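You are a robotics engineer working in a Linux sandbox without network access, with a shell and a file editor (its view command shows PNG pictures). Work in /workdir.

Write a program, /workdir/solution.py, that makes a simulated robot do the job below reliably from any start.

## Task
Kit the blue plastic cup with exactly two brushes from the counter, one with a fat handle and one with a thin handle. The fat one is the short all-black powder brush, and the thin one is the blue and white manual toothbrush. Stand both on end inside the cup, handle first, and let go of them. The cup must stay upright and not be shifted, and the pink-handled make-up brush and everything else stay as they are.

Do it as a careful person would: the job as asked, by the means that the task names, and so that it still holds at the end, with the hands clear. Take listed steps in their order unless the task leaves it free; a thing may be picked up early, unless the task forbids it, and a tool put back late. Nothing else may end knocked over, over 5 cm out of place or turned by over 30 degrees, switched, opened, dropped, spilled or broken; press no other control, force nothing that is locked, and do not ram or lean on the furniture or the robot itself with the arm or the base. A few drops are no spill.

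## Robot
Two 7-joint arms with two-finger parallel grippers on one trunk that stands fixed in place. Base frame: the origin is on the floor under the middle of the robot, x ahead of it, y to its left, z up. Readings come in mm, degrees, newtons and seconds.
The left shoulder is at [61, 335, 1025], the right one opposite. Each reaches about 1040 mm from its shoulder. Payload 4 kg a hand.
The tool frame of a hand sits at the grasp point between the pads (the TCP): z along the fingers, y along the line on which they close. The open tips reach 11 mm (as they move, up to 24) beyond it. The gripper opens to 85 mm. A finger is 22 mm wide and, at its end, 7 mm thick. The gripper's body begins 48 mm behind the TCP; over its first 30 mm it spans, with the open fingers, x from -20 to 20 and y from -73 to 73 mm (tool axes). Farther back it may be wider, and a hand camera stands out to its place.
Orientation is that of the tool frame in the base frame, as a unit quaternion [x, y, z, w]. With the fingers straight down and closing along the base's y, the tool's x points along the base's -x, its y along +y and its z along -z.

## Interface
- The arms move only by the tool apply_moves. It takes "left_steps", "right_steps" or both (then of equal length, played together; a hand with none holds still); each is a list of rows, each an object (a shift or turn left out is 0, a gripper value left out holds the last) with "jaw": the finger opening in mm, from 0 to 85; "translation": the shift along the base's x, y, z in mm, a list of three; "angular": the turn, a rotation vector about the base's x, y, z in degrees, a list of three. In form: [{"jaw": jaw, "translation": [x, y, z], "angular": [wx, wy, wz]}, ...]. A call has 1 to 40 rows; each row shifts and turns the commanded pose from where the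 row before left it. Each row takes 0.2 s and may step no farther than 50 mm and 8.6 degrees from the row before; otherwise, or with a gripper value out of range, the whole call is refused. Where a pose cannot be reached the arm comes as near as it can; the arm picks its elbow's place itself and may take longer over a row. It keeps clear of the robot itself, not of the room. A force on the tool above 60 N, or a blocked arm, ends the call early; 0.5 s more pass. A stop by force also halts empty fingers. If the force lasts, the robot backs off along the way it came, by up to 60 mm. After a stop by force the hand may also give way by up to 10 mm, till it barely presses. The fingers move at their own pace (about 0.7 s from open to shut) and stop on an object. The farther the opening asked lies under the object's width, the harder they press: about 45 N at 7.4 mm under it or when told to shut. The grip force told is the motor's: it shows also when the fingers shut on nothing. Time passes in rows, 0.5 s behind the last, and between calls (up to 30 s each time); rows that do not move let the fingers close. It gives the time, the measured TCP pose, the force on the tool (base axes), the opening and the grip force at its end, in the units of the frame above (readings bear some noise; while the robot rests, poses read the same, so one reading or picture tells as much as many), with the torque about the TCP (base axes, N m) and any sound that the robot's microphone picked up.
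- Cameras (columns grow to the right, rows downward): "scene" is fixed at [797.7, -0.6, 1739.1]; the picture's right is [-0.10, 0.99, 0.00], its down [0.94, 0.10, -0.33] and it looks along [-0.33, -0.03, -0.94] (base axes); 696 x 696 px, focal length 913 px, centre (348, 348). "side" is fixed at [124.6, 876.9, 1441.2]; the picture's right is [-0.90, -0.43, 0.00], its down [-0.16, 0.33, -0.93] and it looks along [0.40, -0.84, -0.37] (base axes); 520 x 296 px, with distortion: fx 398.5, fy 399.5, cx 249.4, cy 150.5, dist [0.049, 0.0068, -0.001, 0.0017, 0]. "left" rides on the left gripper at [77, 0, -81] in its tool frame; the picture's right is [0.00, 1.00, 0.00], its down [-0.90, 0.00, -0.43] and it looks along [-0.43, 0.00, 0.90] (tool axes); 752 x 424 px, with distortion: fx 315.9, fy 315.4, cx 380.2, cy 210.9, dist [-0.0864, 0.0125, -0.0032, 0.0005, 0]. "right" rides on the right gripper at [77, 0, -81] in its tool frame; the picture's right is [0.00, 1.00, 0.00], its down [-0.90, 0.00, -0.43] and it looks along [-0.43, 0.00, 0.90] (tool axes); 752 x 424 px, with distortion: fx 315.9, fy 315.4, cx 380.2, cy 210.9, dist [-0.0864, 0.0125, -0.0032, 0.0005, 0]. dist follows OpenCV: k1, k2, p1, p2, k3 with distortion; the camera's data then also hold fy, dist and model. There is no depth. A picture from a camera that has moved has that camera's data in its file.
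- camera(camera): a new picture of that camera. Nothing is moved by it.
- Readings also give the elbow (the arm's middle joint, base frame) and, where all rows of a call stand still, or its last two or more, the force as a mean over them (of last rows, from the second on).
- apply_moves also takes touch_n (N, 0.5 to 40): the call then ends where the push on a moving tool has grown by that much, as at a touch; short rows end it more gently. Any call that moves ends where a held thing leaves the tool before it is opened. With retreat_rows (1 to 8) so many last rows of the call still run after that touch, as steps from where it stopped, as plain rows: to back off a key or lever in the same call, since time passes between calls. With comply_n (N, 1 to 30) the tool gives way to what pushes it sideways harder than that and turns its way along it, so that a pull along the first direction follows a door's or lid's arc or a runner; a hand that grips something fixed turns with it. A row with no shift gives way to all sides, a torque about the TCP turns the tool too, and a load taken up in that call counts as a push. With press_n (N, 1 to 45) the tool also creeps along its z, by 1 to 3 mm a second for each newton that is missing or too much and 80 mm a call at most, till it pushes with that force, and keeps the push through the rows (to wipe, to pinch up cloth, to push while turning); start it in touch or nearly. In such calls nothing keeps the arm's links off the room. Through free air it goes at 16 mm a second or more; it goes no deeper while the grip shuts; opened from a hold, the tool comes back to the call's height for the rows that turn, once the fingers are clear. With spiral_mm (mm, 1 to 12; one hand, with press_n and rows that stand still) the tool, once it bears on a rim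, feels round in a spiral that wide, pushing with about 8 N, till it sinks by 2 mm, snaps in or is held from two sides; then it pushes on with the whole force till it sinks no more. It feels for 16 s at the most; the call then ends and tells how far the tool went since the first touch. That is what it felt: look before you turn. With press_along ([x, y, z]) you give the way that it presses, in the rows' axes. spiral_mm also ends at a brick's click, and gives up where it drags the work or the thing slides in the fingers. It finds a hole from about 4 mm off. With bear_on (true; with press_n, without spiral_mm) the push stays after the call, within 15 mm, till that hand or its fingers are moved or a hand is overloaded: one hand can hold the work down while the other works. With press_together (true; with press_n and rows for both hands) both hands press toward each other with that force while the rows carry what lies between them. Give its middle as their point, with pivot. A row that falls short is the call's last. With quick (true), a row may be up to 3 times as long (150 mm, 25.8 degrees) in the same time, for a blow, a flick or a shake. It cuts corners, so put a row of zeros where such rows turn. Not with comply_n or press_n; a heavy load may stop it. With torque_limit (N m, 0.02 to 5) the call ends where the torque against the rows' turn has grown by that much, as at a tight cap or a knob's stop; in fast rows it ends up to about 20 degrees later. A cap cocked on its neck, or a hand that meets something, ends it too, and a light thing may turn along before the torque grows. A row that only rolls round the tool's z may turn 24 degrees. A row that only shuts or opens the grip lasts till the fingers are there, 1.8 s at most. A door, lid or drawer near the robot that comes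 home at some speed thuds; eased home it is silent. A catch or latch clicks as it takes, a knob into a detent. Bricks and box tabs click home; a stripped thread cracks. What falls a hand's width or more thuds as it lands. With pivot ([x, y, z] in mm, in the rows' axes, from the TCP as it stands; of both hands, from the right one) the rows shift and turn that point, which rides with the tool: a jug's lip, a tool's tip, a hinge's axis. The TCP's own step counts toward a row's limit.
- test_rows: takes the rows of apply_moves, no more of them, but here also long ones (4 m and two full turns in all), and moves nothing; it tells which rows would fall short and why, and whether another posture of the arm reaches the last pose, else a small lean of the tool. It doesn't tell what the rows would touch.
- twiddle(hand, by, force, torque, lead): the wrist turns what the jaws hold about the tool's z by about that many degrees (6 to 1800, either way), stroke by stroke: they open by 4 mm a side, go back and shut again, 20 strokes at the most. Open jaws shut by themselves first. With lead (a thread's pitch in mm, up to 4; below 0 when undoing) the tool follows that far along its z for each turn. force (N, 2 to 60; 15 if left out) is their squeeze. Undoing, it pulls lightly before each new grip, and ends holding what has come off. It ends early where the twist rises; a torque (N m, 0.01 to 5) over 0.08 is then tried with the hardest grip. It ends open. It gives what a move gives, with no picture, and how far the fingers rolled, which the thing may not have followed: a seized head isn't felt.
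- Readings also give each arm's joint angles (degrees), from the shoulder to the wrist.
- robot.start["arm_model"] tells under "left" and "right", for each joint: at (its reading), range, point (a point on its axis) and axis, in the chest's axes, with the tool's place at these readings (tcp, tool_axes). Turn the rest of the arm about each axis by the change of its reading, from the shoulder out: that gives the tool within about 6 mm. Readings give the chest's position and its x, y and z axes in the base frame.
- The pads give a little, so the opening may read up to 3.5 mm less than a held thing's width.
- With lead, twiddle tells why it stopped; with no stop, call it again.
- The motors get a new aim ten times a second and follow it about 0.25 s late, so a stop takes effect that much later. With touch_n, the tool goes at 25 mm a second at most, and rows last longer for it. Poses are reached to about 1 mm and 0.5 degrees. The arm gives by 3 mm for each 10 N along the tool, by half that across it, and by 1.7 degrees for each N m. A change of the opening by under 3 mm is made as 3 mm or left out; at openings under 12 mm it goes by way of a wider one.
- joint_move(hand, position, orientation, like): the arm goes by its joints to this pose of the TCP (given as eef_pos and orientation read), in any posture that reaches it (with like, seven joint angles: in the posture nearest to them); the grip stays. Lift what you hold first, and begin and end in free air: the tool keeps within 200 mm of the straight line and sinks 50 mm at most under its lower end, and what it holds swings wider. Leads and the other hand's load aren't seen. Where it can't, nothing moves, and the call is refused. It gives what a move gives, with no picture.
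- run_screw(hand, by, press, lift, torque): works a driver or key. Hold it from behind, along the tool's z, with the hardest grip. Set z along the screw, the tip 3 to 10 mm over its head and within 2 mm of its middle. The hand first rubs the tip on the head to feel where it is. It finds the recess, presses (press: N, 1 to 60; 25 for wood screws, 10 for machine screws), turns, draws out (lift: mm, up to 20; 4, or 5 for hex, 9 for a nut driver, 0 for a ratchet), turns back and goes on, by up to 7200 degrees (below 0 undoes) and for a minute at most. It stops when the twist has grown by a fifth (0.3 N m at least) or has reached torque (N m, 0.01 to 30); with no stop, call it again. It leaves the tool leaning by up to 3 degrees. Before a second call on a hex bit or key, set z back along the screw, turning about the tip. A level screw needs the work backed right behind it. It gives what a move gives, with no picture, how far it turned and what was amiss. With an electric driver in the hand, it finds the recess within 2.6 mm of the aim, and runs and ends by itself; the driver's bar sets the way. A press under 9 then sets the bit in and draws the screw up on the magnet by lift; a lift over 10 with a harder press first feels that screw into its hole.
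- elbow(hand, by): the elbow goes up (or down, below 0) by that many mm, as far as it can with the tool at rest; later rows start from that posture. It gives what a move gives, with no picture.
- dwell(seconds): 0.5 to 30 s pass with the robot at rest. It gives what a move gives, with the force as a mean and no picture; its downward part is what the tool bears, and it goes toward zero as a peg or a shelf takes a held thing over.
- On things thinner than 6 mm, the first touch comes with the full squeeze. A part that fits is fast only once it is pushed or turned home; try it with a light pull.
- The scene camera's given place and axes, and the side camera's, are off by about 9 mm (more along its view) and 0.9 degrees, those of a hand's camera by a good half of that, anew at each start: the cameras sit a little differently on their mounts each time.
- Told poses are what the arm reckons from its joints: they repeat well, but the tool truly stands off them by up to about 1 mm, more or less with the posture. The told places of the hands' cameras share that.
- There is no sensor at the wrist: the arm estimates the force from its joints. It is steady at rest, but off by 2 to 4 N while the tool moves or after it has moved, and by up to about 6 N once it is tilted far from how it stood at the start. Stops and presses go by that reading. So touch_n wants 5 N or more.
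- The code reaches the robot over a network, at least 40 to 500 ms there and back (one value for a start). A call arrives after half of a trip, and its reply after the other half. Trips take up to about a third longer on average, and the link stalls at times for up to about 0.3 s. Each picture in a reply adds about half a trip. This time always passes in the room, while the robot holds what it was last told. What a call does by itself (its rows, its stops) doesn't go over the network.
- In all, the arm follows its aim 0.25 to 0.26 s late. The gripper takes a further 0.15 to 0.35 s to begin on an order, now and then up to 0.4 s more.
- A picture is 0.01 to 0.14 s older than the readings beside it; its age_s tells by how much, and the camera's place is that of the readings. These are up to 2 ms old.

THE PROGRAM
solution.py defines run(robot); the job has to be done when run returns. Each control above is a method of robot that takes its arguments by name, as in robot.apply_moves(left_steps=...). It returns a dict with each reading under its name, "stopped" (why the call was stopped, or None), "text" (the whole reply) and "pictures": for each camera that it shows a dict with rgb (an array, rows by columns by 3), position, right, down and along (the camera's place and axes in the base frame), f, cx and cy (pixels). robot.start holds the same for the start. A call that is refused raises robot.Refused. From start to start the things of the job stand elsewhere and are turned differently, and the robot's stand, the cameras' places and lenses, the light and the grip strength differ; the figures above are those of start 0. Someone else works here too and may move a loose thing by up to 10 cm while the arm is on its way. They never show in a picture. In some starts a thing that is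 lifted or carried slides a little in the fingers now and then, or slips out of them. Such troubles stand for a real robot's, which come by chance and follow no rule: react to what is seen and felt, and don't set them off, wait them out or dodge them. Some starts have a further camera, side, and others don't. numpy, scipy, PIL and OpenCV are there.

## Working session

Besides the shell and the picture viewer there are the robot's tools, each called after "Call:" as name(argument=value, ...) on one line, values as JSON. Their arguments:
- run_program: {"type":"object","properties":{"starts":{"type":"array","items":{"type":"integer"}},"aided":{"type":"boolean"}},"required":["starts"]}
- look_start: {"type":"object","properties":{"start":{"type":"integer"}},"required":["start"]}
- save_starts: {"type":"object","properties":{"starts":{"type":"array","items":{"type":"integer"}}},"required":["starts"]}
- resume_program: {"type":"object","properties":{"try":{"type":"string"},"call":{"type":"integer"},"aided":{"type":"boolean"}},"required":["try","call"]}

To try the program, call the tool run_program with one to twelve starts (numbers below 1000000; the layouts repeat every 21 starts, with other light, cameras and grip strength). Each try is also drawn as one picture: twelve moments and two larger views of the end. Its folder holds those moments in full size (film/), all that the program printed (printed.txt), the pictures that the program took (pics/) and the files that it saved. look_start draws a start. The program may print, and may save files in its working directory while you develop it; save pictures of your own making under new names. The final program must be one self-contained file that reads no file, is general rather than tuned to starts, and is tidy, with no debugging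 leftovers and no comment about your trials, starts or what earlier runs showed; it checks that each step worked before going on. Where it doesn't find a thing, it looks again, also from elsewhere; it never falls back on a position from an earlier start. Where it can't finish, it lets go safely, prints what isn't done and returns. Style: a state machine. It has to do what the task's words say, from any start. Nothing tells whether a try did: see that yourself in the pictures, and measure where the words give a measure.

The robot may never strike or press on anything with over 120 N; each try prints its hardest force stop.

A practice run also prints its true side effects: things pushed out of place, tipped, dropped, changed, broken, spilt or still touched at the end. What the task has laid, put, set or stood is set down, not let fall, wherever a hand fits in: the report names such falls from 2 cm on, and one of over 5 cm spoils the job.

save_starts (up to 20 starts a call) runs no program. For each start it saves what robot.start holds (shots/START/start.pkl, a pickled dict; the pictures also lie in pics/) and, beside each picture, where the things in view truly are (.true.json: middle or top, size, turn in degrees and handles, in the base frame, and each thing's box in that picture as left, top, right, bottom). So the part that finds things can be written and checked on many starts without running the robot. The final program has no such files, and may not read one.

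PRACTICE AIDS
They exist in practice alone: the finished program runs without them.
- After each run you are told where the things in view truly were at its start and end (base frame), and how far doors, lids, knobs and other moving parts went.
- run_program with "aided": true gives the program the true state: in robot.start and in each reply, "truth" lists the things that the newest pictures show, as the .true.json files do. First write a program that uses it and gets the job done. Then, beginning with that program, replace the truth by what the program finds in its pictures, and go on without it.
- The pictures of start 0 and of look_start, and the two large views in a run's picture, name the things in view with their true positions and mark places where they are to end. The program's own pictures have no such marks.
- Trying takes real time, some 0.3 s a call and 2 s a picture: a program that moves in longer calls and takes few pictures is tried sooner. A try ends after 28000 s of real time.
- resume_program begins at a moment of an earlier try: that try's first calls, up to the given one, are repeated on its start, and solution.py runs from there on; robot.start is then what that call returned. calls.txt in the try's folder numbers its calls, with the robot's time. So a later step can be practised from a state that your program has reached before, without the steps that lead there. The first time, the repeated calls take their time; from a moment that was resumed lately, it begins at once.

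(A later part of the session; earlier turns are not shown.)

```bash
cd /workdir; cat src/e_scene.py src/f_plan.py
```

```text
# ---------------------------------------------------------------- the scene

CLUTTER_HEIGHT = 45.0


def grid_distances(mask):
    return cv2.distanceTransform(np.uint8(~mask), cv2.DIST_L2, 5) * CELL


def on_grid(image, points):
    cells = np.rint((points[..., :2] - GRID[0, 0]) / CELL).astype(int)
    return image[np.clip(cells[..., 0], 0, image.shape[0] - 1), np.clip(cells[..., 1], 0, image.shape[1] - 1)]


def rod_room(points, brush, frame):
    """Distances from points to the surface of a brush."""
    offsets = points - frame[:3, 3]
    station = np.clip(offsets @ frame[:3, 2], 0, brush.length)
    return np.linalg.norm(offsets - station[..., None] * frame[:3, 2], axis=-1) - brush.radius(station)


class Scene:
    """The counter and what is on it, as last seen."""

    def __init__(self):
        self.counter = None       # height of its top
        self.cup = None           # middle of the cup's base
        self.standing = {}        # poses of the brushes that stand in the cup
        self.top = np.zeros(GRID.shape[:2], bool)
        self.taken = np.zeros(GRID.shape[:2], bool)
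        self.to_edge = self.to_clutter = None

    def move_cup(self, cup):
        self.standing = {brush: shifted(frame, cup - self.cup) for brush, frame in self.standing.items()}
        self.cup = cup

    def map_top(self, views):
        """Take the counter's extent from the largest bright patch in the views."""
        layers = [from_above(view, view.maps['dark'], self.counter) for view in views]
        bright = np.any([trusted & (dark < 0.18) for dark, trusted in layers], 0)
        patches = cv2.morphologyEx(np.uint8(bright), cv2.MORPH_OPEN, disc(5))
        _, labels, stats, _ = cv2.connectedComponentsWithStats(patches)
        hull = cv2.convexHull(cv2.findNonZero(np.uint8(labels == 1 + stats[1:, 4].argmax())))
        self.top = cv2.fillConvexPoly(np.zeros_like(patches), hull, 1) > 0
        self.to_edge = grid_distances(~self.top)

    def map_clutter(self, views, brush, lying):
        """Mark what lies on the counter besides this brush, wherever the views show it."""
        bare, seen = np.zeros((2, *self.top.shape), bool)
        for view in views:
            colour, trusted = from_above(view, view.maps['colour'], self.counter + 10)
            bare |= trusted & (colour[..., 0] > 0.4) & (np.linalg.norm(colour[..., 1:], axis=2) < 0.2)
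            seen |= trusted
        cells = np.dstack([GRID, np.full(self.top.shape, self.counter + 10)])
        taken = np.where(seen, ~bare, self.taken) & self.top & (rod_room(cells, brush, lying) > 12)
        self.taken = cv2.morphologyEx(np.uint8(taken), cv2.MORPH_OPEN, np.ones((2, 2))) > 0
        self.to_clutter = grid_distances(self.taken)

    def summit(self):
        """The height of the cup's rim, or of what stands out of it."""
        tips = [moved(frame, UP * brush.length)[2] + 3 for brush, frame in self.standing.items()]
        return max([self.counter + CUP_HEIGHT, *tips])

    def cup_room(self, points):
        """Distances from points to the cup's wall and to the brushes that stand in it."""
        offsets = points - self.cup.astype(np.float32)
        height = np.clip(offsets[..., 2], 0, CUP_HEIGHT - CUP_WALL / 2)
        wall = CUP_BASE_RADIUS - CUP_WALL / 2 + (CUP_RIM_RADIUS - CUP_BASE_RADIUS) * height / CUP_HEIGHT
        room = np.hypot(np.hypot(offsets[..., 0], offsets[..., 1]) - wall, offsets[..., 2] - height) - CUP_WALL / 2
        for brush, frame in self.standing.items():
            room = np.minimum(room, rod_room(points, brush, frame))
        return room

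    def room(self, points):
        """Distances from points to everything on the counter."""
        over = np.maximum(points[..., 2] - self.counter - CLUTTER_HEIGHT, 0)
        return np.minimum(np.hypot(on_grid(self.to_clutter, points), over), self.cup_room(points))


# ---------------------------------------------------------------- planning

SIDES = {'left': 1, 'right': -1}
WRIST_SETBACK, ARM_REACH, WRIST_BEND = 310.0, 718.0, 112.0
SKIM = 1.0            # how near the finger tips come to the counter
WORST_INSERTION = 10.0
LEAST_ROOM = 4.0      # the least distance between the hand and things on the counter

Grasp = namedtuple('Grasp', 'hand backward station dip skew')
Grip = namedtuple('Grip', 'tool held opening')
Insertion = namedtuple('Insertion', 'cost azimuth values tools')


def other(hand):
    return 'right' if hand == 'left' else 'left'


def arm_vector(hand, tool):
    """From the shoulder to the wrist."""
    return tool[..., :3, 3] - WRIST_SETBACK * tool[..., :3, 2] - (61, 335 * SIDES[hand], 1025)


def in_reach(hand, tool):
    arm = arm_vector(hand, tool)
    return 300 < np.linalg.norm(arm) <= ARM_REACH and unit(arm) @ tool[:3, 2] > np.cos(np.radians(WRIST_BEND))


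def drawn_in(hand, tool):
    """The pose, drawn level towards the shoulder as far as the arm's length demands."""
    arm = arm_vector(hand, tool)
    excess = np.hypot(*arm[:2]) - np.sqrt(max((ARM_REACH + 4) ** 2 - arm[2] ** 2, 0))
    return shifted(tool, -max(excess, 0) * unit(arm * (1, 1, 0)))


def lowest_point(tool, gap):
    return moved(tool, np.vstack(pad_corners(gap)))[:, 2].min()


def holding(held, foot, direction, towards):
    """Tool poses that put a held brush at foot and along direction, the fingers leaning towards."""
    def axes(main, second):
        side = unit(np.cross(main, second))
        return np.stack([main, side, np.cross(main, side)], -1)

    rotation = axes(direction, towards) @ axes(held[:3, 2], UP).T
    return pose(foot - rotation @ held[:3, 3], rotation)


def grip_of(grasp, brush, lying, counter):
    """The tool's pose for a grasp, and the brush's pose in it once the jaws have turned it into line."""
    along = unit(lying[:3, 2] * (1, 1, 0))
    rotation = pointing(azimuth_of(along if grasp.backward else -along), grasp.dip)
    pad = block(np.linspace(-11, 11, 23), [0], tip_reach(brush.widths[0]) - np.arange(38)) @ rotation.T
    height = counter + SKIM - pad[:, 2].min()
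    end = moved(lying, UP * grasp.station)
    contact = pad[pad[:, 2] + height <= end[2]] @ along
    tool = pose((end - along * contact.max()) * (1, 1, 0) + UP * height, rotation)
    opening = brush.opening + np.ptp(contact) * np.tan(np.radians(abs(grasp.skew)))
    skewed = turned(tool, end - along * np.ptp(contact) / 2, UP * grasp.skew)
    return Grip(skewed, np.linalg.inv(tool) @ lying, round(opening))


def hand_room(scene, hand, tool, opening):
    """How near the hand comes to anything on its way down to this pose."""
    way = [drawn_in(hand, shifted(tool, UP * lift)) for lift in (0, 25, 50, 85, 130)]
    return scene.room(spread(way, hand_points(opening))).min()


def grip_room(scene, hand, grip, brush, lying):
    """As hand_room, but 0 out of reach or where the jaws would swing the brush into something."""
    if not in_reach(hand, grip.tool):
        return 0
    swing = np.linspace(lying, grip.tool @ grip.held, 4)
    rooms = (scene.room(spread(swing, brush.spine)) - brush.radii).min(1)
    if rooms.min() < min(rooms[0], 5) - 1:
        return 0
    return hand_room(scene, hand, grip.tool, grip.opening)


def rank_grasps(scene, brush, lying):
    """(cost, grasp, grip) of each grasp that has room, the best first."""
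    ranked = []
    dips = (brush.dip, 35, 56, 64, 76, 90)
    skews = (0, -10, 10, -20, 20, -32, 32)
    for grasp in map(Grasp._make, product(SIDES, (False, True), brush.stations, dips, skews)):
        grip = grip_of(grasp, brush, lying, scene.counter)
        room = grip_room(scene, grasp.hand, grip, brush, lying)
        if room >= LEAST_ROOM:
            cost = (0.12 * abs(grasp.station - brush.stations[0]) + 0.1 * abs(grasp.dip - brush.dip)
                    + 0.15 * abs(grasp.skew) + 0.6 * max(12 - room, 0)
                    + 0.004 * abs(grip.tool[1, 3] - 335 * SIDES[grasp.hand]))
            ranked.append((cost, grasp, grip))
    return sorted(ranked, key=lambda entry: entry[0])


def insertions(scene, hand, brush, held, azimuth, values):
    """Costs and tool poses, from the top down, of ways to lower a held brush into the cup.

    A row of values is: the foot's last place ahead of and beside the cup's middle, its last
    height over the floor, the brush's last lean ahead and sideways, and how much farther
    back it leans at the top, which shortens the reach.
    """
    level = np.array([heading(azimuth), heading(azimuth + 90)])
    foot = scene.cup + values[:, :2] @ level + (CUP_FLOOR + values[:, 2:3]) * UP
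    shares = np.array([1, 0.8, 0.6, 0.4, 0.24, 0.12, 0])[:, None, None]
    axes = unit(UP + np.tan(np.radians(values[:, 3:5] - shares * values[:, 5:] * (1, 0))) @ level)
    feet = foot + shares * axes[-1] * (scene.summit() + 18 - foot[:, 2:]) / axes[-1, :, 2:]
    tools = holding(held, feet, axes, level[0])

    spines = feet[:, :, None] + axes[:, :, None] * brush.spine[:, 2:]
    room = (scene.cup_room(spines) - np.maximum.accumulate(brush.radii)).min((0, 2))
    points = hand_points(brush.release)
    fingers, body = points[points[:, 2] > -62], spread(tools[-1], points[points[:, 2] <= -62][::3])
    for tool in (*tools[-3:], shifted(tools[-1], -20 * tools[-1, :, :3, 2])):
        room = np.minimum(room, scene.cup_room(spread(tool, fingers)).min(1))
    room = np.minimum(room, np.minimum(scene.room(body), body[..., 2] - scene.counter).min(1) - 4)
    stretch = np.linalg.norm(arm_vector(hand, tools), axis=2).max(0) - ARM_REACH
    cost = (np.maximum(6.5 - room, 0) + 4 * np.maximum(2.5 - room, 0) + np.maximum(stretch + 4, 0)
            + np.abs(values - (0, 0, 2, brush.lean, 0, 0)) @ (0, 0, 0.3, 0.1, 0.02, 0.04))
    return cost, tools


def insertion_at(scene, hand, brush, held, azimuth, values):
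    cost, tools = insertions(scene, hand, brush, held, azimuth, values[None])
    return Insertion(cost[0], azimuth, values, list(tools[:, 0]))


def best_insertion(scene, hand, brush, held, azimuth):
    """The cheapest insertion with the fingers pointing towards azimuth, by a narrowing search."""
    random = np.random.default_rng(0)
    low, high = np.array([-17, -17, 2, -20, -16, 0]), np.array([17, 17, 14, 20, 16, 30])
    values = random.uniform(low, high, (400, 6))
    for scatter in (0.2, 0.14, 0.1, 0.07, 0.05, 0.035, 0.02, 0):
        best = values[np.argsort(insertions(scene, hand, brush, held, azimuth, values)[0])[:6]]
        tries = np.repeat(best, 12, 0) + scatter * (high - low) * random.normal(size=(72, 6))
        values = np.vstack([best, np.clip(tries, low, high)])
    return insertion_at(scene, hand, brush, held, azimuth, values[0])


def rank_insertions(scene, hand, brush, held, swings=(-18, 18, -35, 35, 0, -55)):
    """Usable insertions from several sides, the best first."""
    outward = azimuth_of(scene.cup - (61, 335 * SIDES[hand], 0))
    found = [(best_insertion(scene, hand, brush, held, outward + SIDES[hand] * swing), 0.15 * k)
             for k, swing in enumerate(swings)]
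    return [way for way, _ in sorted(found, key=lambda entry: entry[0].cost + entry[1]) if way.cost < WORST_INSERTION]


def direct_grasps(scene, brush, grasps):
    """Those of the ranked grasps that lead straight into the cup, the best first."""
    costs, found = {}, []
    for cost, grasp, grip in grasps:
        if found and cost > min(entry[0] for entry in found):
            break
        if not grasp.backward:
            kind = grasp._replace(skew=0)
            if kind not in costs:
                ways = rank_insertions(scene, grasp.hand, brush, grip.held, (-18, 18))
                costs[kind] = ways[0].cost if ways else None
            if costs[kind] is not None:
                found.append((cost + costs[kind], grasp, grip))
    return sorted(found, key=lambda entry: entry[0])


def free_places(scene, brush, near):
    """Poses in which the brush would lie on bare counter, the nearest to the pose near first."""
    middle = moved(near, UP * brush.length / 2)[:2]
    spots = GRID[::12, ::12][scene.to_edge[::12, ::12] > 40]
    places = np.array([brush.lying(spot, azimuth, scene.counter) for spot in spots if distance(spot, middle) < 350
                       for azimuth in range(0, 360, 30)])
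    spines = spread(places, brush.spine)
    free = (scene.room(spines).min(1) > 35) & (on_grid(scene.to_edge, spines).min(1) > 30)
    return places[free][np.argsort(np.linalg.norm(spines - moved(near, brush.spine), axis=2).mean(1)[free])]


def handy_places(scene, brush, near):
    """Those free places from which a plain grasp leads straight into the cup."""
    plain = [Grasp(hand, False, brush.stations[0], brush.dip, 0) for hand in SIDES]
    plain = [grasp for grasp in plain if rank_insertions(
        scene, grasp.hand, brush, grip_of(grasp, brush, near, scene.counter).held, (-18, 18))]
    for place in free_places(scene, brush, near):
        grips = [(grasp.hand, grip_of(grasp, brush, place, scene.counter)) for grasp in plain]
        if any(in_reach(hand, shifted(grip.tool, (20, 0, 0))) and grip_room(scene, hand, grip, brush, place) > 12
               for hand, grip in grips):
            yield place


def layings(scene, hand, brush, held, places):
    """Tool poses, in reach and with room, that lay the held brush in one of these places."""
    for place in places:
        tool = holding(held, place[:3, 3], place[:3, 2], -UP)
        sunk = scene.counter + SKIM - lowest_point(tool, brush.widths[0])
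        tool = shifted(tool, UP * max(sunk, 0))
        if in_reach(hand, tool) and hand_room(scene, hand, tool, brush.opening) > 10:
            yield tool


def camera_at(position, azimuth, dip):
    rotation = pointing(azimuth, dip)
    return pose(position - rotation @ CAMERA_IN_TOOL[:3, 3], rotation)


def side_views(scene, hand, azimuth):
    """Poses from which this hand sees the cup from beside the other one, which points to azimuth."""
    for back, swing in product((230, 280, 340), (75, 62, 90, 105, 50)):
        look = azimuth - SIDES[hand] * swing
        tool = camera_at(scene.cup - back * heading(look) + 340 * UP, look, 18)
        if in_reach(hand, tool):
            yield tool


def top_view(scene, hand):
    """The pose from which this hand looks down into the cup."""
    outward = azimuth_of(scene.cup - (61, 335 * SIDES[hand], 0))
    return drawn_in(hand, camera_at(scene.cup - 15 * heading(outward) + 335 * UP, outward, 45))
```

```bash
cd /workdir; cat src/g_rig.py src/h_job.py
```

```text
# ---------------------------------------------------------------- the arms

CRUISE_HEIGHT = 220.0     # of the TCP over the counter
TOUCH_FORCE = 7.0
MOST_ROWS = 40


class Setback(Exception):
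    """A move could not be made, or was cut short."""


def swing_and_roll(start, goal):
    """The turn that brings one pose's z onto the other's, and the roll about z that is left."""
    swing = turn_between(start[:3, 2], goal[:3, 2])
    rest = (turn(swing) @ start[:3, :3]).T @ goal[:3, :3]
    return swing, np.degrees(np.arctan2(rest[1, 0], rest[0, 0]))


def line(start, goal, step, more_roll=0):
    """Poses a row apart on the straight way to goal."""
    swing, roll = swing_and_roll(start, goal)
    roll += more_roll
    shift = goal[:3, 3] - start[:3, 3]
    count = int(max(np.linalg.norm(shift) / step, np.hypot(np.linalg.norm(swing), roll) / min(8, step / 3))) + 1
    return [pose(start[:3, 3] + share * shift, turn(share * swing) @ start[:3, :3] @ turn(UP * share * roll))
            for share in np.arange(1, count + 1) / count]


def through(start, goals, step):
    return [frame for a, b in zip([start, *goals], goals) for frame in line(a, b, step)]


def rows_of(start, path):
    return [{'translation': (b[:3, 3] - a[:3, 3]).tolist(),
             'angular': Rotation.from_matrix(b[:3, :3] @ a[:3, :3].T).as_rotvec(degrees=True).tolist()}
            for a, b in zip([start, *path], path)]


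class Rig:
    """Both arms and their cameras, by the hand's name."""

    def __init__(self, robot):
        self.robot = robot
        self.readings = robot.start
        self.corrections = {}

    def tool(self, hand):
        rotation = Rotation.from_quat(self.readings[f'{hand}_orientation']).as_matrix()
        return pose(self.readings[f'{hand}_eef_pos'], rotation)

    def gap(self, hand):
        return self.readings[f'{hand}_finger_gap']

    def play(self, hand, rows, **options):
        """Run the rows, and tell why they were stopped, if they were."""
        for first in range(0, len(rows), MOST_ROWS):
            self.readings = self.robot.apply_moves(**{f'{hand}_steps': rows[first:first + MOST_ROWS]}, **options)
            if self.readings['stopped']:
                return self.readings['stopped']
        return None

    def set_jaw(self, hand, gap):
        if abs(self.gap(hand) - gap) > 1:
            self.play(hand, [{'jaw': float(gap)}])

    def follow(self, hand, path):
        stopped = self.play(hand, rows_of(self.tool(hand), path) + [{}])
        if stopped or distance(self.tool(hand)[:3, 3], path[-1][:3, 3]) > 10:
            raise Setback(stopped or f'the {hand} hand fell short')

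    def move(self, hand, *goals, step=25):
        self.follow(hand, through(self.tool(hand), goals, step))

    def feel(self, hand, *goals):
        """Move slowly through the goals, and tell whether a touch ended the move."""
        start = self.tool(hand)
        return bool(self.play(hand, rows_of(start, through(start, goals, 6)), touch_n=TOUCH_FORCE))

    def can_follow(self, hand, path):
        sparse = path[::-int(np.ceil(len(path) / MOST_ROWS))][::-1]
        reply = self.robot.test_rows(**{f'{hand}_steps': rows_of(self.tool(hand), sparse)})
        return 'every row is in reach' in reply['text']

    def route(self, hand, goal, cruise, then=(), step=40):
        """A way up to the cruise height, across and down to goal; None if the arm can't go it and then on."""
        start = self.tool(hand)
        up, over = (shifted(frame, UP * max(max(cruise, goal[2, 3]) - frame[2, 3], 0)) for frame in (start, goal))
        roll = swing_and_roll(start, goal)[1]
        wound = SIDES[hand] * self.readings[f'{hand}_joint angles'][6]
        for more in sorted((0, -360 * np.sign(roll)), key=lambda k: abs(wound + roll + k) + 0.3 * abs(roll + k)):
            path = line(start, up, step) + line(up, over, step, more) + line(over, goal, step)
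            path = [drawn_in(hand, frame) for frame in path]
            if self.can_follow(hand, path + through(path[-1], then, step)):
                return path
        return None

    def jump(self, hand, goal, cruise):
        """Rise, then go to goal by the joints, in whatever posture reaches it."""
        start = self.tool(hand)
        self.move(hand, drawn_in(hand, shifted(start, UP * max(cruise + 60 - start[2, 3], 0))))
        self.readings = self.robot.joint_move(hand=hand, position=goal[:3, 3].tolist(),
                                              orientation=Rotation.from_matrix(goal[:3, :3]).as_quat().tolist())

    def picture(self, hand):
        return self.robot.camera(camera=hand)['pictures'][hand]

    def calibrate(self, hand):
        """Find how the hand's camera sits on its mount, by where the fingers show in it."""
        shots = []
        for gap in (25, 85):
            self.set_jaw(hand, gap)
            shots.append((self.picture(hand), self.gap(hand)))
        correction = mount_correction(shots)
        if correction is not None:
            self.corrections[hand] = correction

    def view(self, hand):
        """A new view from the hand's camera, with both hands masked out."""
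        view = View(self.picture(hand), self.corrections[hand])
        mask = view.cover(HAND_PARTS, self.tool(other(hand)), 3)
        for each in SIDES:
            mask |= view.cover(finger_parts(self.gap(each)), self.tool(each), 3)
        return view.without(mask)


# ---------------------------------------------------------------- the job

# Places, azimuths and dips of the left hand; the right hand mirrors them.
LOOKOUTS = (((680, 170, 1090), -15, 50), ((640, 270, 1140), -30, 48),
            ((720, 130, 1130), 5, 40), ((600, 190, 1150), 0, 60))
PARKING = ((440, 420, 1220), -10, 50)
HOVER_HEIGHT = 55.0
MOST_VISITS = 14          # to one state with one brush
MOST_STEPS = 300


class State(Enum):
    SURVEY = auto()      # find the cup and the next brush
    PLAN = auto()        # choose a hand and a grasp
    APPROACH = auto()    # go over the brush, looking on the way
    TAKE = auto()        # go down, shut the fingers and lift
    CARRY = auto()       # turn the brush upright and bring it over the cup
    AIM = auto()         # measure how it sits in the fingers, and line it up
    LOWER = auto()       # lower it to the cup's floor
    RELEASE = auto()     # let go and draw back
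    VERIFY = auto()      # see what stands in the cup
    LAY_DOWN = auto()    # put the brush on the counter
    RECOVER = auto()     # get clear after a setback
    FINISH = auto()      # park the hands
    DONE = auto()


def mirrored(hand, place, azimuth, dip):
    return pose(np.multiply(place, (1, SIDES[hand], 1)), pointing(azimuth * SIDES[hand], dip))


def apart(brush, a, b):
    """How far the brush's handle lies in one pose from where it lies in the other."""
    return np.linalg.norm(moved(a, brush.spine[:24]) - moved(b, brush.spine[:24]), axis=1).max()


class Job:
    """The state machine: each state is a method of its name that returns the next state."""

    def __init__(self, robot):
        self.robot, self.rig, self.scene = robot, Rig(robot), Scene()
        self.faults = {}          # what is amiss, by brush
        self.visits = Counter()   # by state and brush
        self.brush = None         # the brush being worked on
        self.lying = None         # its pose on the counter
        self.grasp = None         # how it is taken
        self.held = None          # its pose in the tool frame, while it is held
        self.way = None           # how it goes into the cup
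        self.posts = None         # places still to try for the watching hand
        self.let_go = {}          # poses in which brushes were let go in the cup

    def run(self):
        state = State.SURVEY
        for _ in range(MOST_STEPS):
            if state is State.DONE:
                break
            state = self.step(state)
        self.report()

    def step(self, state):
        self.visits[state, self.brush] += 1
        if self.visits[state, self.brush] > MOST_VISITS and self.brush not in self.faults:
            self.faults[self.brush] = f'too many tries in {state.name}'
            return State.RECOVER
        try:
            return getattr(self, state.name.lower())()
        except (Setback, self.robot.Refused) as setback:
            print(f'Setback in {state.name}: {setback}')
            return State.RECOVER

    def report(self):
        for brush in BRUSHES:
            if brush in self.scene.standing and brush not in self.faults:
                print(f'The {brush.name} stands in the cup.')
            else:
                print(f'Not done with the {brush.name}: {self.faults.get(brush, "too many setbacks")}.')

    # ---- moving

    @property
    def hand(self):
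        return self.grasp.hand

    @property
    def cruise(self):
        return LOOKOUTS[0][0][2] if self.scene.counter is None else self.scene.counter + CRUISE_HEIGHT

    def try_travel(self, hand, goal, then=(), step=40):
        path = self.rig.route(hand, goal, self.cruise, then, step)
        if path:
            self.rig.follow(hand, path)
        return bool(path)

    def park(self, hand):
        goal = mirrored(hand, *PARKING)
        if distance(self.rig.tool(hand)[:3, 3], goal[:3, 3]) > 20 and not self.try_travel(hand, goal):
            self.rig.jump(hand, goal, self.cruise)

    def travel(self, hand, goal):
        """Bring an empty hand to goal, by way of its parking place if need be."""
        if not self.try_travel(hand, goal):
            self.park(hand)
            if not self.try_travel(hand, goal):
                raise Setback(f'the {hand} arm finds no way')

    def shift_hand(self, shift, step=25):
        self.rig.move(self.hand, drawn_in(self.hand, shifted(self.rig.tool(self.hand), shift)), step=step)

    def withdraw(self):
        """Draw the fingers back from the cup along their own length."""
        back = -self.rig.tool(self.hand)[:3, 2]
        self.shift_hand(40 * back, step=6)
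        self.shift_hand(70 * back)

    def touch_down(self, goal):
        """Lower the hand, by way of goal, until it touches; tell how high the finger tips then are."""
        self.rig.feel(self.hand, shifted(goal, -8 * UP))
        return lowest_point(self.rig.tool(self.hand), self.rig.gap(self.hand))

    def holds(self):
        """Whether the fingers still have the brush between them."""
        return self.held is not None and self.brush.widths[0] < self.rig.gap(self.hand) < self.brush.widths[1]

    def check_hold(self):
        if not self.holds():
            raise Setback(f'the {self.brush.name} is not in the fingers')

    # ---- looking

    def without_brushes(self, views, but=None):
        """The views without the brushes that stand in the cup or are held."""
        frames = dict(self.scene.standing)
        if self.held is not None:
            frames[self.brush] = self.rig.tool(self.hand) @ self.held
        for brush, frame in frames.items():
            if brush is not but:
                views = [view.without(view.cover(brush.parts, frame, 4)) for view in views]
        return views

    def without_cup(self, views, mouth=False):
        """The views without the cup; with mouth, what shows through its opening stays."""
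        frame = pose(self.scene.cup)
        return [view.without(view.cover(CUP_PARTS, frame, 2) & ~view.cover([CUP_MOUTH] * mouth, frame))
                for view in views]

    def see_cup(self, views):
        """Find the cup anew; tell how far it is from where it was, or None if it isn't seen."""
        cup = find_cup(self.without_brushes(views), self.scene.counter)
        if cup is None:
            return None
        if self.scene.counter is None:
            self.scene.counter, self.scene.cup = cup[2], cup
        shift = distance(cup, self.scene.cup)
        self.scene.move_cup(cup)
        return shift

    def see_lying(self, views):
        """Find the brush on the counter and map what lies round it; tell whether it is seen."""
        views = self.without_cup(self.without_brushes(views))
        lying = find_lying(views, self.brush, self.scene.counter)
        if lying is not None:
            self.lying = lying
            self.scene.map_clutter(views, self.brush, lying)
        return lying is not None

    def see_standing(self, views, brush):
        """Look for the brush in the cup and note how it stands; tell whether it is seen."""
        views = self.without_cup(self.without_brushes(views, but=brush), mouth=True)
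        expected = self.scene.standing.get(brush, self.let_go.get(brush, pose(self.scene.cup)))
        frame = find_standing(views, brush, self.scene.cup, expected)
        if frame is not None:
            self.scene.standing[brush] = frame
        return frame is not None

    def see_held(self, views):
        """Measure how the brush sits in the fingers; tell how far it has slid, or None if it isn't seen."""
        views = self.without_cup(self.without_brushes(views, but=self.brush), mouth=True)
        held = find_held(views, self.brush, self.rig.tool(self.hand), self.held)
        if held is None:
            return None
        slide, self.held = apart(self.brush, held, self.held), held
        return slide

    def both_views(self):
        return [self.rig.view(hand) for hand in SIDES]

    def look_out(self, lookout):
        """Bring both hands, open, to a lookout. Gives their views, once their cameras are calibrated."""
        for hand in sorted(SIDES, key=lambda hand: SIDES[hand] * self.rig.tool(hand)[1, 3]):
            self.travel(hand, mirrored(hand, *lookout))
            if hand in self.rig.corrections:
                self.rig.set_jaw(hand, 85)
            else:
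                self.rig.calibrate(hand)
        return self.both_views() if len(self.rig.corrections) == len(SIDES) else []

    def post_watcher(self):
        """Bring the free hand to the next place from which it can watch the cup."""
        watcher = other(self.hand)
        self.rig.set_jaw(watcher, 85)
        return any(self.try_travel(watcher, post) for post in self.posts)

    # ---- choosing

    def grip(self):
        return grip_of(self.grasp, self.brush, self.lying, self.scene.counter)

    def choices(self):
        """Grasps that lead into the cup, then those that allow laying the brush in a handier place."""
        grasps = rank_grasps(self.scene, self.brush, self.lying)
        yield from direct_grasps(self.scene, self.brush, grasps)
        places = list(islice(handy_places(self.scene, self.brush, self.lying), 150))
        for cost, grasp, grip in grasps[:60]:
            if next(layings(self.scene, grasp.hand, self.brush, grip.held, places), None) is not None:
                yield cost, grasp, grip

    # ---- states

    def survey(self):
        waiting = [brush for brush in BRUSHES if brush not in self.scene.standing and brush not in self.faults]
        if not waiting:
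            return State.FINISH
        self.brush, fault = waiting[0], 'no upright cup is to be seen'
        for lookout in LOOKOUTS:
            views = self.look_out(lookout)
            if self.see_cup(views) is None:
                continue
            fault = 'it is not to be seen'
            if not self.scene.top.any():
                self.scene.map_top(views)
            if self.see_lying(views):
                return State.PLAN
            if self.lying is not None and self.see_standing(views, self.brush):
                return State.SURVEY
        self.faults[self.brush] = fault
        return State.SURVEY

    def plan(self):
        for _, grasp, grip in self.choices():
            self.park(other(grasp.hand))
            if self.rig.route(grasp.hand, grip.tool, self.cruise):
                self.grasp = grasp
                return State.APPROACH
        self.faults[self.brush] = 'no hand can get at it'
        return State.SURVEY

    def approach(self):
        for height in (CRUISE_HEIGHT, HOVER_HEIGHT):
            planned = self.grip()
            goal = drawn_in(self.hand, shifted(planned.tool, UP * height))
            if height == CRUISE_HEIGHT:
                self.travel(self.hand, goal)
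                self.rig.set_jaw(self.hand, 85)
            else:
                self.rig.set_jaw(self.hand, planned.opening)
                self.rig.move(self.hand, goal)
            views = [self.rig.view(self.hand)]
            self.see_cup(views)
            if not self.see_lying(views):
                return State.SURVEY
            grip = self.grip()
            room = grip_room(self.scene, self.hand, grip, self.brush, self.lying)
            if distance(grip.tool[:3, 3], planned.tool[:3, 3]) > 12 or room < LEAST_ROOM - 2:
                return State.PLAN
        return State.TAKE

    def take(self):
        grip = self.grip()
        self.rig.move(self.hand, drawn_in(self.hand, shifted(grip.tool, UP * HOVER_HEIGHT)))
        touched = self.touch_down(grip.tool)
        error = touched - self.scene.counter
        if abs(error) > 5.5:
            return State.APPROACH
        self.scene.counter, self.lying = touched, shifted(self.lying, UP * error)
        self.rig.move(self.hand, shifted(grip.tool, UP * error))
        if not lies_at(self.rig.view(self.hand), self.brush, self.lying):
            return State.APPROACH
        self.rig.set_jaw(self.hand, 0)
        self.held = grip.held
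        if not self.holds():
            self.held = None
            self.rig.set_jaw(self.hand, grip.opening)
            return State.APPROACH
        self.shift_hand(UP * HOVER_HEIGHT, step=12)
        self.check_hold()
        return State.LAY_DOWN if self.grasp.backward else State.CARRY

    def carry(self):
        self.park(other(self.hand))
        for way in rank_insertions(self.scene, self.hand, self.brush, self.held):
            posts = list(side_views(self.scene, other(self.hand), way.azimuth))
            if posts and self.try_travel(self.hand, way.tools[0], way.tools[1:], step=25):
                self.check_hold()
                self.way, self.posts = way, iter(posts)
                if self.post_watcher():
                    return State.AIM
        return State.LAY_DOWN

    def aim(self):
        views = self.both_views()
        self.check_hold()
        shift = self.see_cup(views)
        if shift is not None and shift > 25:
            return State.CARRY
        if shift is None or self.see_held(views) is None:
            return State.AIM if self.post_watcher() else State.LAY_DOWN
        for brush in list(self.scene.standing):
            self.see_standing(views, brush)
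        choice = (self.scene, self.hand, self.brush, self.held, self.way.azimuth)
        way = insertion_at(*choice, self.way.values)
        if way.cost > self.way.cost + 0.7:
            way = min(way, best_insertion(*choice), key=lambda each: each.cost)
        if way.cost > WORST_INSERTION or not self.rig.can_follow(self.hand, way.tools):
            return State.CARRY
        off = apart(self.brush, self.rig.tool(self.hand) @ self.held, way.tools[0] @ self.held)
        self.way = way
        self.rig.move(self.hand, way.tools[0], step=12)
        return State.LOWER if off < 4 else State.AIM

    def lower(self):
        tools = self.way.tools
        blocked = self.rig.feel(self.hand, *tools[1:4])
        self.check_hold()
        if not blocked:
            slide = self.see_held(self.both_views())
            blocked = slide is not None and slide > 3.5
        if not blocked:
            self.rig.feel(self.hand, *tools[4:])
            self.check_hold()
            blocked = self.rig.tool(self.hand)[2, 3] > tools[-1][2, 3] + 8
        if not blocked:
            return State.RELEASE
        height = self.rig.tool(self.hand)[2, 3]
        self.rig.move(self.hand, *[tool for tool in tools[:0:-1] if tool[2, 3] > height], tools[0], step=8)
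        return State.AIM

    def release(self):
        self.let_go[self.brush] = self.rig.tool(self.hand) @ self.held
        self.held = None
        self.rig.set_jaw(self.hand, self.brush.release)
        self.withdraw()
        return State.VERIFY

    def verify(self):
        self.rig.set_jaw(self.hand, 85)
        views = self.both_views()
        nearer = 'left' if self.scene.cup[1] > 0 else 'right'
        self.park(other(nearer))
        if self.try_travel(nearer, top_view(self.scene, nearer)):
            views.append(self.rig.view(nearer))
        self.see_cup(views)
        for brush in self.let_go:
            if not self.see_standing(views, brush):
                self.scene.standing.pop(brush, None)
        return State.SURVEY

    def lay_down(self):
        self.park(other(self.hand))
        scene, brush = self.scene, self.brush
        for places in (handy_places(scene, brush, self.lying), free_places(scene, brush, self.lying), [self.lying]):
            for goal in islice(layings(scene, self.hand, brush, self.held, places), 6):
                hover = drawn_in(self.hand, shifted(goal, UP * HOVER_HEIGHT))
                if self.try_travel(self.hand, hover, [goal], step=25):
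                    self.check_hold()
                    self.touch_down(goal)
                    self.held = None
                    self.shift_hand(UP * SKIM)
                    self.rig.set_jaw(self.hand, brush.opening)
                    self.shift_hand(UP * HOVER_HEIGHT, step=12)
                    return State.SURVEY
        raise Setback(f'there is no place to lay the {brush.name}')

    def recover(self):
        if self.grasp is None:
            return State.SURVEY
        self.rig.play(self.hand, [{}, {}])
        if self.holds():
            return State.LAY_DOWN if self.brush in self.faults or self.grasp.backward else State.CARRY
        self.held = None
        if distance(self.rig.tool(self.hand)[:3, 3], self.scene.cup + UP * CUP_HEIGHT) < 70:
            self.withdraw()
        return State.SURVEY

    def finish(self):
        for hand in sorted(SIDES, key=lambda hand: -SIDES[hand] * self.rig.tool(hand)[1, 3]):
            self.park(hand)
        return State.DONE


def run(robot):
    Job(robot).run()
```

```bash
cd /workdir; cat dev/build.sh dev/wrap.py dev/replay.py dev/t9.py dev/base.py dev/mont.py
```

```text
#!/bin/sh
cd /workdir
if [ "$1" = final ]; then cat src/*.py > solution.py; else cat src/*.py dev/wrap.py > solution.py; fi
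python3 -m py_compile solution.py && wc -l solution.py


# ======== development logging ========
import pickle, time, traceback, os
np.set_printoptions(precision=1, suppress=True, linewidth=200)
_LOG = []; _F = open('dev.txt', 'w'); _TRUTH = {}
def _p(*a): print(*a, file=_F, flush=True)
class _Proxy:
    def __init__(s, r): s._r = r; s.start = r.start; s.Refused = r.Refused; s.note(r.start)
    def note(s, r):
        for t in r.get('truth', []): _TRUTH[t['name']] = t
    def __getattr__(s, n):
        f = getattr(s._r, n)
        def g(**k):
            r = f(**k); s.note(r)
            if n == 'test_rows' and 'every row is in reach' not in r['text']: _p('     test_rows:', r['text'][:260].replace('\n', ' '))
            if n == 'joint_move': _p('     joint_move', k)
            if r.get('stopped'): _p('     stopped:', r['stopped'][:200], 't', r.get('t'))
            if n != 'camera': _LOG.append((n, k, {a: b for a, b in r.items() if a != 'pictures'}))
            return r
        return g
def _err(name, frame, brush):
    t = _TRUTH.get(name)
    if t is None or frame is None: return ''
    return f"err {moved(frame, UP * brush.length / 2) - t['centre']} tilt {np.degrees(np.arccos(frame[2, 2])):.1f} true {t['tilt']}"
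_last = []
_bf = best_fit
def best_fit(*a, **k):
    f = _bf(*a, **k); _last.append(f); return f
def _q(): return f'share {_last[-1].share:.2f} n {_last[-1].count}' if _last else ''
_fo = lies_at
def lies_at(view, brush, lying):
    r = _fo(view, brush, lying)
    fit = fit_outline([(view, brush.parts)], brush.lying_map, lambda v: shifted(lying, v), (0, 0, 0), (3, 3, 1), (10, 6, 5))
    _p('     lies_at', r, fit.values, round(fit.share, 2), fit.count); return r
class _Job(Job):
    def __init__(s, r):
        super().__init__(r); pic = s.rig.picture
        def picture(hand):
            p = pic(hand)
            _LOG.append(('picture', hand, dict(meta={k: v for k, v in p.items() if k != 'rgb'}, readings={a: b for a, b in s.rig.readings.items() if a not in ('pictures', 'arm_model')},
                 state=s.now, brush=s.brush and s.brush.name, held=s.held, lying=s.lying, cup=s.scene.cup, counter=s.scene.counter, hand=s.grasp and s.grasp.hand,
                 standing={b.name: f for b, f in s.scene.standing.items()}, truth=dict(_TRUTH), corrections=dict(s.rig.corrections))))
            return p
        s.rig.picture = picture
    def step(s, state):
        s.now = state.name; t0 = time.time()
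        _p(f"{state.name} {s.brush and s.brush.name} t={s.rig.readings['t']} pic#{sum(e[0] == 'picture' for e in _LOG)}")
        n = super().step(state)
        if state is State.PLAN and n is State.APPROACH: _p('    ', tuple(s.grasp), 'room', round(float(grip_room(s.scene, s.hand, s.grip(), s.brush, s.lying)), 1))
        if state in (State.CARRY, State.AIM) and s.way: _p('     way', round(float(s.way.cost), 1), 'az', round(s.way.azimuth), s.way.values, 'q', s.rig.readings[s.hand + '_joint angles'])
        if state in (State.TAKE, State.LOWER): _p('     gap', s.rig.gap(s.hand), 'tcp', s.rig.tool(s.hand)[:3, 3], 'F', s.rig.readings[s.hand + '_force'], 'off', s.rig.tool(s.hand)[:3, 3] - s.way.tools[-1][:3, 3] if state is State.LOWER else '')
        return n
    def touch_down(s, goal):
        r = super().touch_down(goal); _p('     touch_down', r, s.rig.tool(s.hand)[:3, 3] - goal[:3, 3], 'counter', round(s.scene.counter, 1)); return r
    def see_cup(s, v):
        _last.clear(); r = super().see_cup(v); t = _TRUTH.get('plastic cup')
        _p('     cup', r if r is None else round(r, 1), s.scene.cup, _q(), '' if t is None or r is None else f"err {s.scene.cup + 50 * UP - t['centre']}"); return r
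    def see_lying(s, v):
        _last.clear(); r = super().see_lying(v)
        _p('     lying', r, *([moved(s.lying, UP * s.brush.length / 2), round(azimuth_of(s.lying[:3, 2]), 1), _err(s.brush.name, s.lying, s.brush)] if r else []), [round(f.share, 2) for f in _last]); return r
    def see_standing(s, v, b):
        _last.clear(); r = super().see_standing(v, b); _p('     standing', b.name, r, _last[-1].values, _q(), _err(b.name, _last[-1].frame, b)); return r
    def see_held(s, v):
        _last.clear(); r = super().see_held(v); _p('     held', r if r is None else round(r, 1), _last[-1].values, _q(), _err(s.brush.name, _last[-1].frame, s.brush)); return r
def run(robot):
    t0 = time.time()
    try: _Job(_Proxy(robot)).run()
    except Exception: traceback.print_exc(); _p(traceback.format_exc())
    finally:
        pickle.dump(_LOG, open('log.pkl', 'wb')); _p('real', round(time.time() - t0), 'cpu', round(time.process_time()))
exec(open('/workdir/dev/base.py').read())
BR={b.name:b for b in BRUSHES}
def load(run):
    L=pickle.load(open(run+'/log.pkl','rb')); P=[e for e in L if e[0]=='picture']
    files=sorted([f for f in glob.glob(run+'/pics/*.png') if not f.split('/')[-1].startswith('000_')],key=lambda f:int(f.split('/')[-1].split('_')[0]))
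    assert len(files)==len(P),(len(files),len(P))
    out=[]
    for f,(_,hand,d) in zip(files,P):
        d=dict(d); d['cam']=hand; d['file']=f; out.append(d)
    return out
def pic_of(d): return dict(d['meta'],rgb=cv2.imread(d['file'])[...,::-1].copy())
class FakeRobot:
    class Refused(Exception): pass
    def __init__(s,d): s.start=d['readings']
def job_at(d):
    j=Job(FakeRobot(d)); j.rig.corrections=d['corrections']; j.scene.cup=d['cup']; j.scene.counter=d['counter']
    j.scene.standing={BR[n]:f for n,f in d['standing'].items()}; j.brush=BR.get(d['brush']); j.held=d['held']; j.lying=d['lying']
    j.grasp=Grasp(d['hand'],False,0,0,0); return j
def view_of(d):
    j=job_at(d); j.rig.picture=lambda h: pic_of(d); return j.rig.view(d['cam'])
def crop(d,v,centre,half,k,overlays=(),g=0.6):
    u=v.distort(v.project(np.array([centre])))[0]; p=pic_of(d)
    x0=int(np.clip(u[0]-half[0],0,752-2*half[0])); y0=int(np.clip(u[1]-half[1],0,424-2*half[1]))
    im=zoom(p,x0,y0,x0+2*half[0],y0+2*half[1],k,g)
    for parts,frame,col in overlays: draw(im,v,parts,frame,col,k,(x0,y0))
    return im
exec(open('/workdir/dev/replay.py').read())
D=load('runs/010_start13'); ims=[]
for i in (21,22,23,24,15,13):
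    d=D[i]; v=view_of(d); n=D[i+2-(i+1)%2] if i>20 else D[16]
    ov=[(BR[b].parts,f,(0,255,255)) for b,f in n['standing'].items()]
    if i>20: ov.append((TOOTHBRUSH.parts,tcp(d['readings'],'left')@n['held'],(0,255,0)))
    ims.append(crop(d,v,d['cup']+UP*(150 if i>20 else 90),(100,150),3,ov))
mont(ims,'view/m.png',3)
import sys,glob,pickle,time
for f in sorted(glob.glob('/workdir/src/*.py')): exec(compile(open(f).read(),f,'exec'))
sys.path.insert(0,'/workdir/dev')
from mont import mont
np.set_printoptions(precision=2,suppress=True,linewidth=170)
def shots(run):
    out=[];last=None
    for tag,r in pickle.load(open(run+'/log.pkl','rb')):
        if 'left_eef_pos' in r: last=r
        for c,p in r.get('pictures',{}).items(): out.append((c,p,last,{t['name']:t for t in r.get('truth',[])}))
    return out
def draw(im,view,parts,frame,col,k=1,org=(0,0)):
    pts,n=outline(view,parts,frame,spacing=3)
    for u in view.distort(view.project(moved(frame,pts))):
        q=(u-org+0.5)*k-0.5
        cv2.circle(im,(int(round(q[0]*16)),int(round(q[1]*16))),int(16*max(0.6,0.3*k)),col,-1,cv2.LINE_AA,4)
def zoom(p,x0,y0,x1,y1,k,g=0.6):
    im=(255*(p['rgb'][y0:y1,x0:x1,::-1]/255.)**g).astype(np.uint8)
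    return cv2.resize(im,None,fx=k,fy=k,interpolation=cv2.INTER_CUBIC)
def calib(pairs):
    s=[]
    for p,gap in pairs:
        v=View(p); v.frame=v.to_camera=np.eye(4); s.append((v,finger_parts(gap)[:10]))
    T=np.linalg.inv(CAMERA_IN_TOOL)
    f=best_fit(s,'dark',lambda x: pose(x[:3],turn(x[3:]))@T,[(a,b,c,0,0,0) for a in(-4,4) for b in(-4,4) for c in(-10,0,10)],[3.5,3.5,7,.3,.3,.3],(20,12,8,5,3,2,2),prior=np.zeros(6))
    return np.linalg.inv(pose(f.values[:3],turn(f.values[3:]))),f
def tcp(r,h): return pose(r[h+'_eef_pos'],Rotation.from_quat(r[h+'_orientation']).as_matrix())
import sys,cv2,numpy as np
def mont(files,out,cols=2,w=None):
    ims=[cv2.imread(f) if isinstance(f,str) else f for f in files]
    if w: ims=[cv2.resize(i,(w,int(i.shape[0]*w/i.shape[1])),interpolation=cv2.INTER_AREA) for i in ims]
    H=max(i.shape[0] for i in ims);W=max(i.shape[1] for i in ims)
    o=np.zeros((H*((len(ims)+cols-1)//cols),W*cols,3),np.uint8)
    for k,i in enumerate(ims):
        o[k//cols*H:k//cols*H+i.shape[0],k%cols*W:k%cols*W+i.shape[1]]=i
        if isinstance(files[k],str): cv2.putText(o,files[k].split('/')[-1][:-4],(k%cols*W+4,k//cols*H+18),0,0.6,(0,255,255),1)
    cv2.imwrite(out,o)
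if __name__=='__main__': mont(sys.argv[4:],sys.argv[1],int(sys.argv[2]),int(sys.argv[3]))
```

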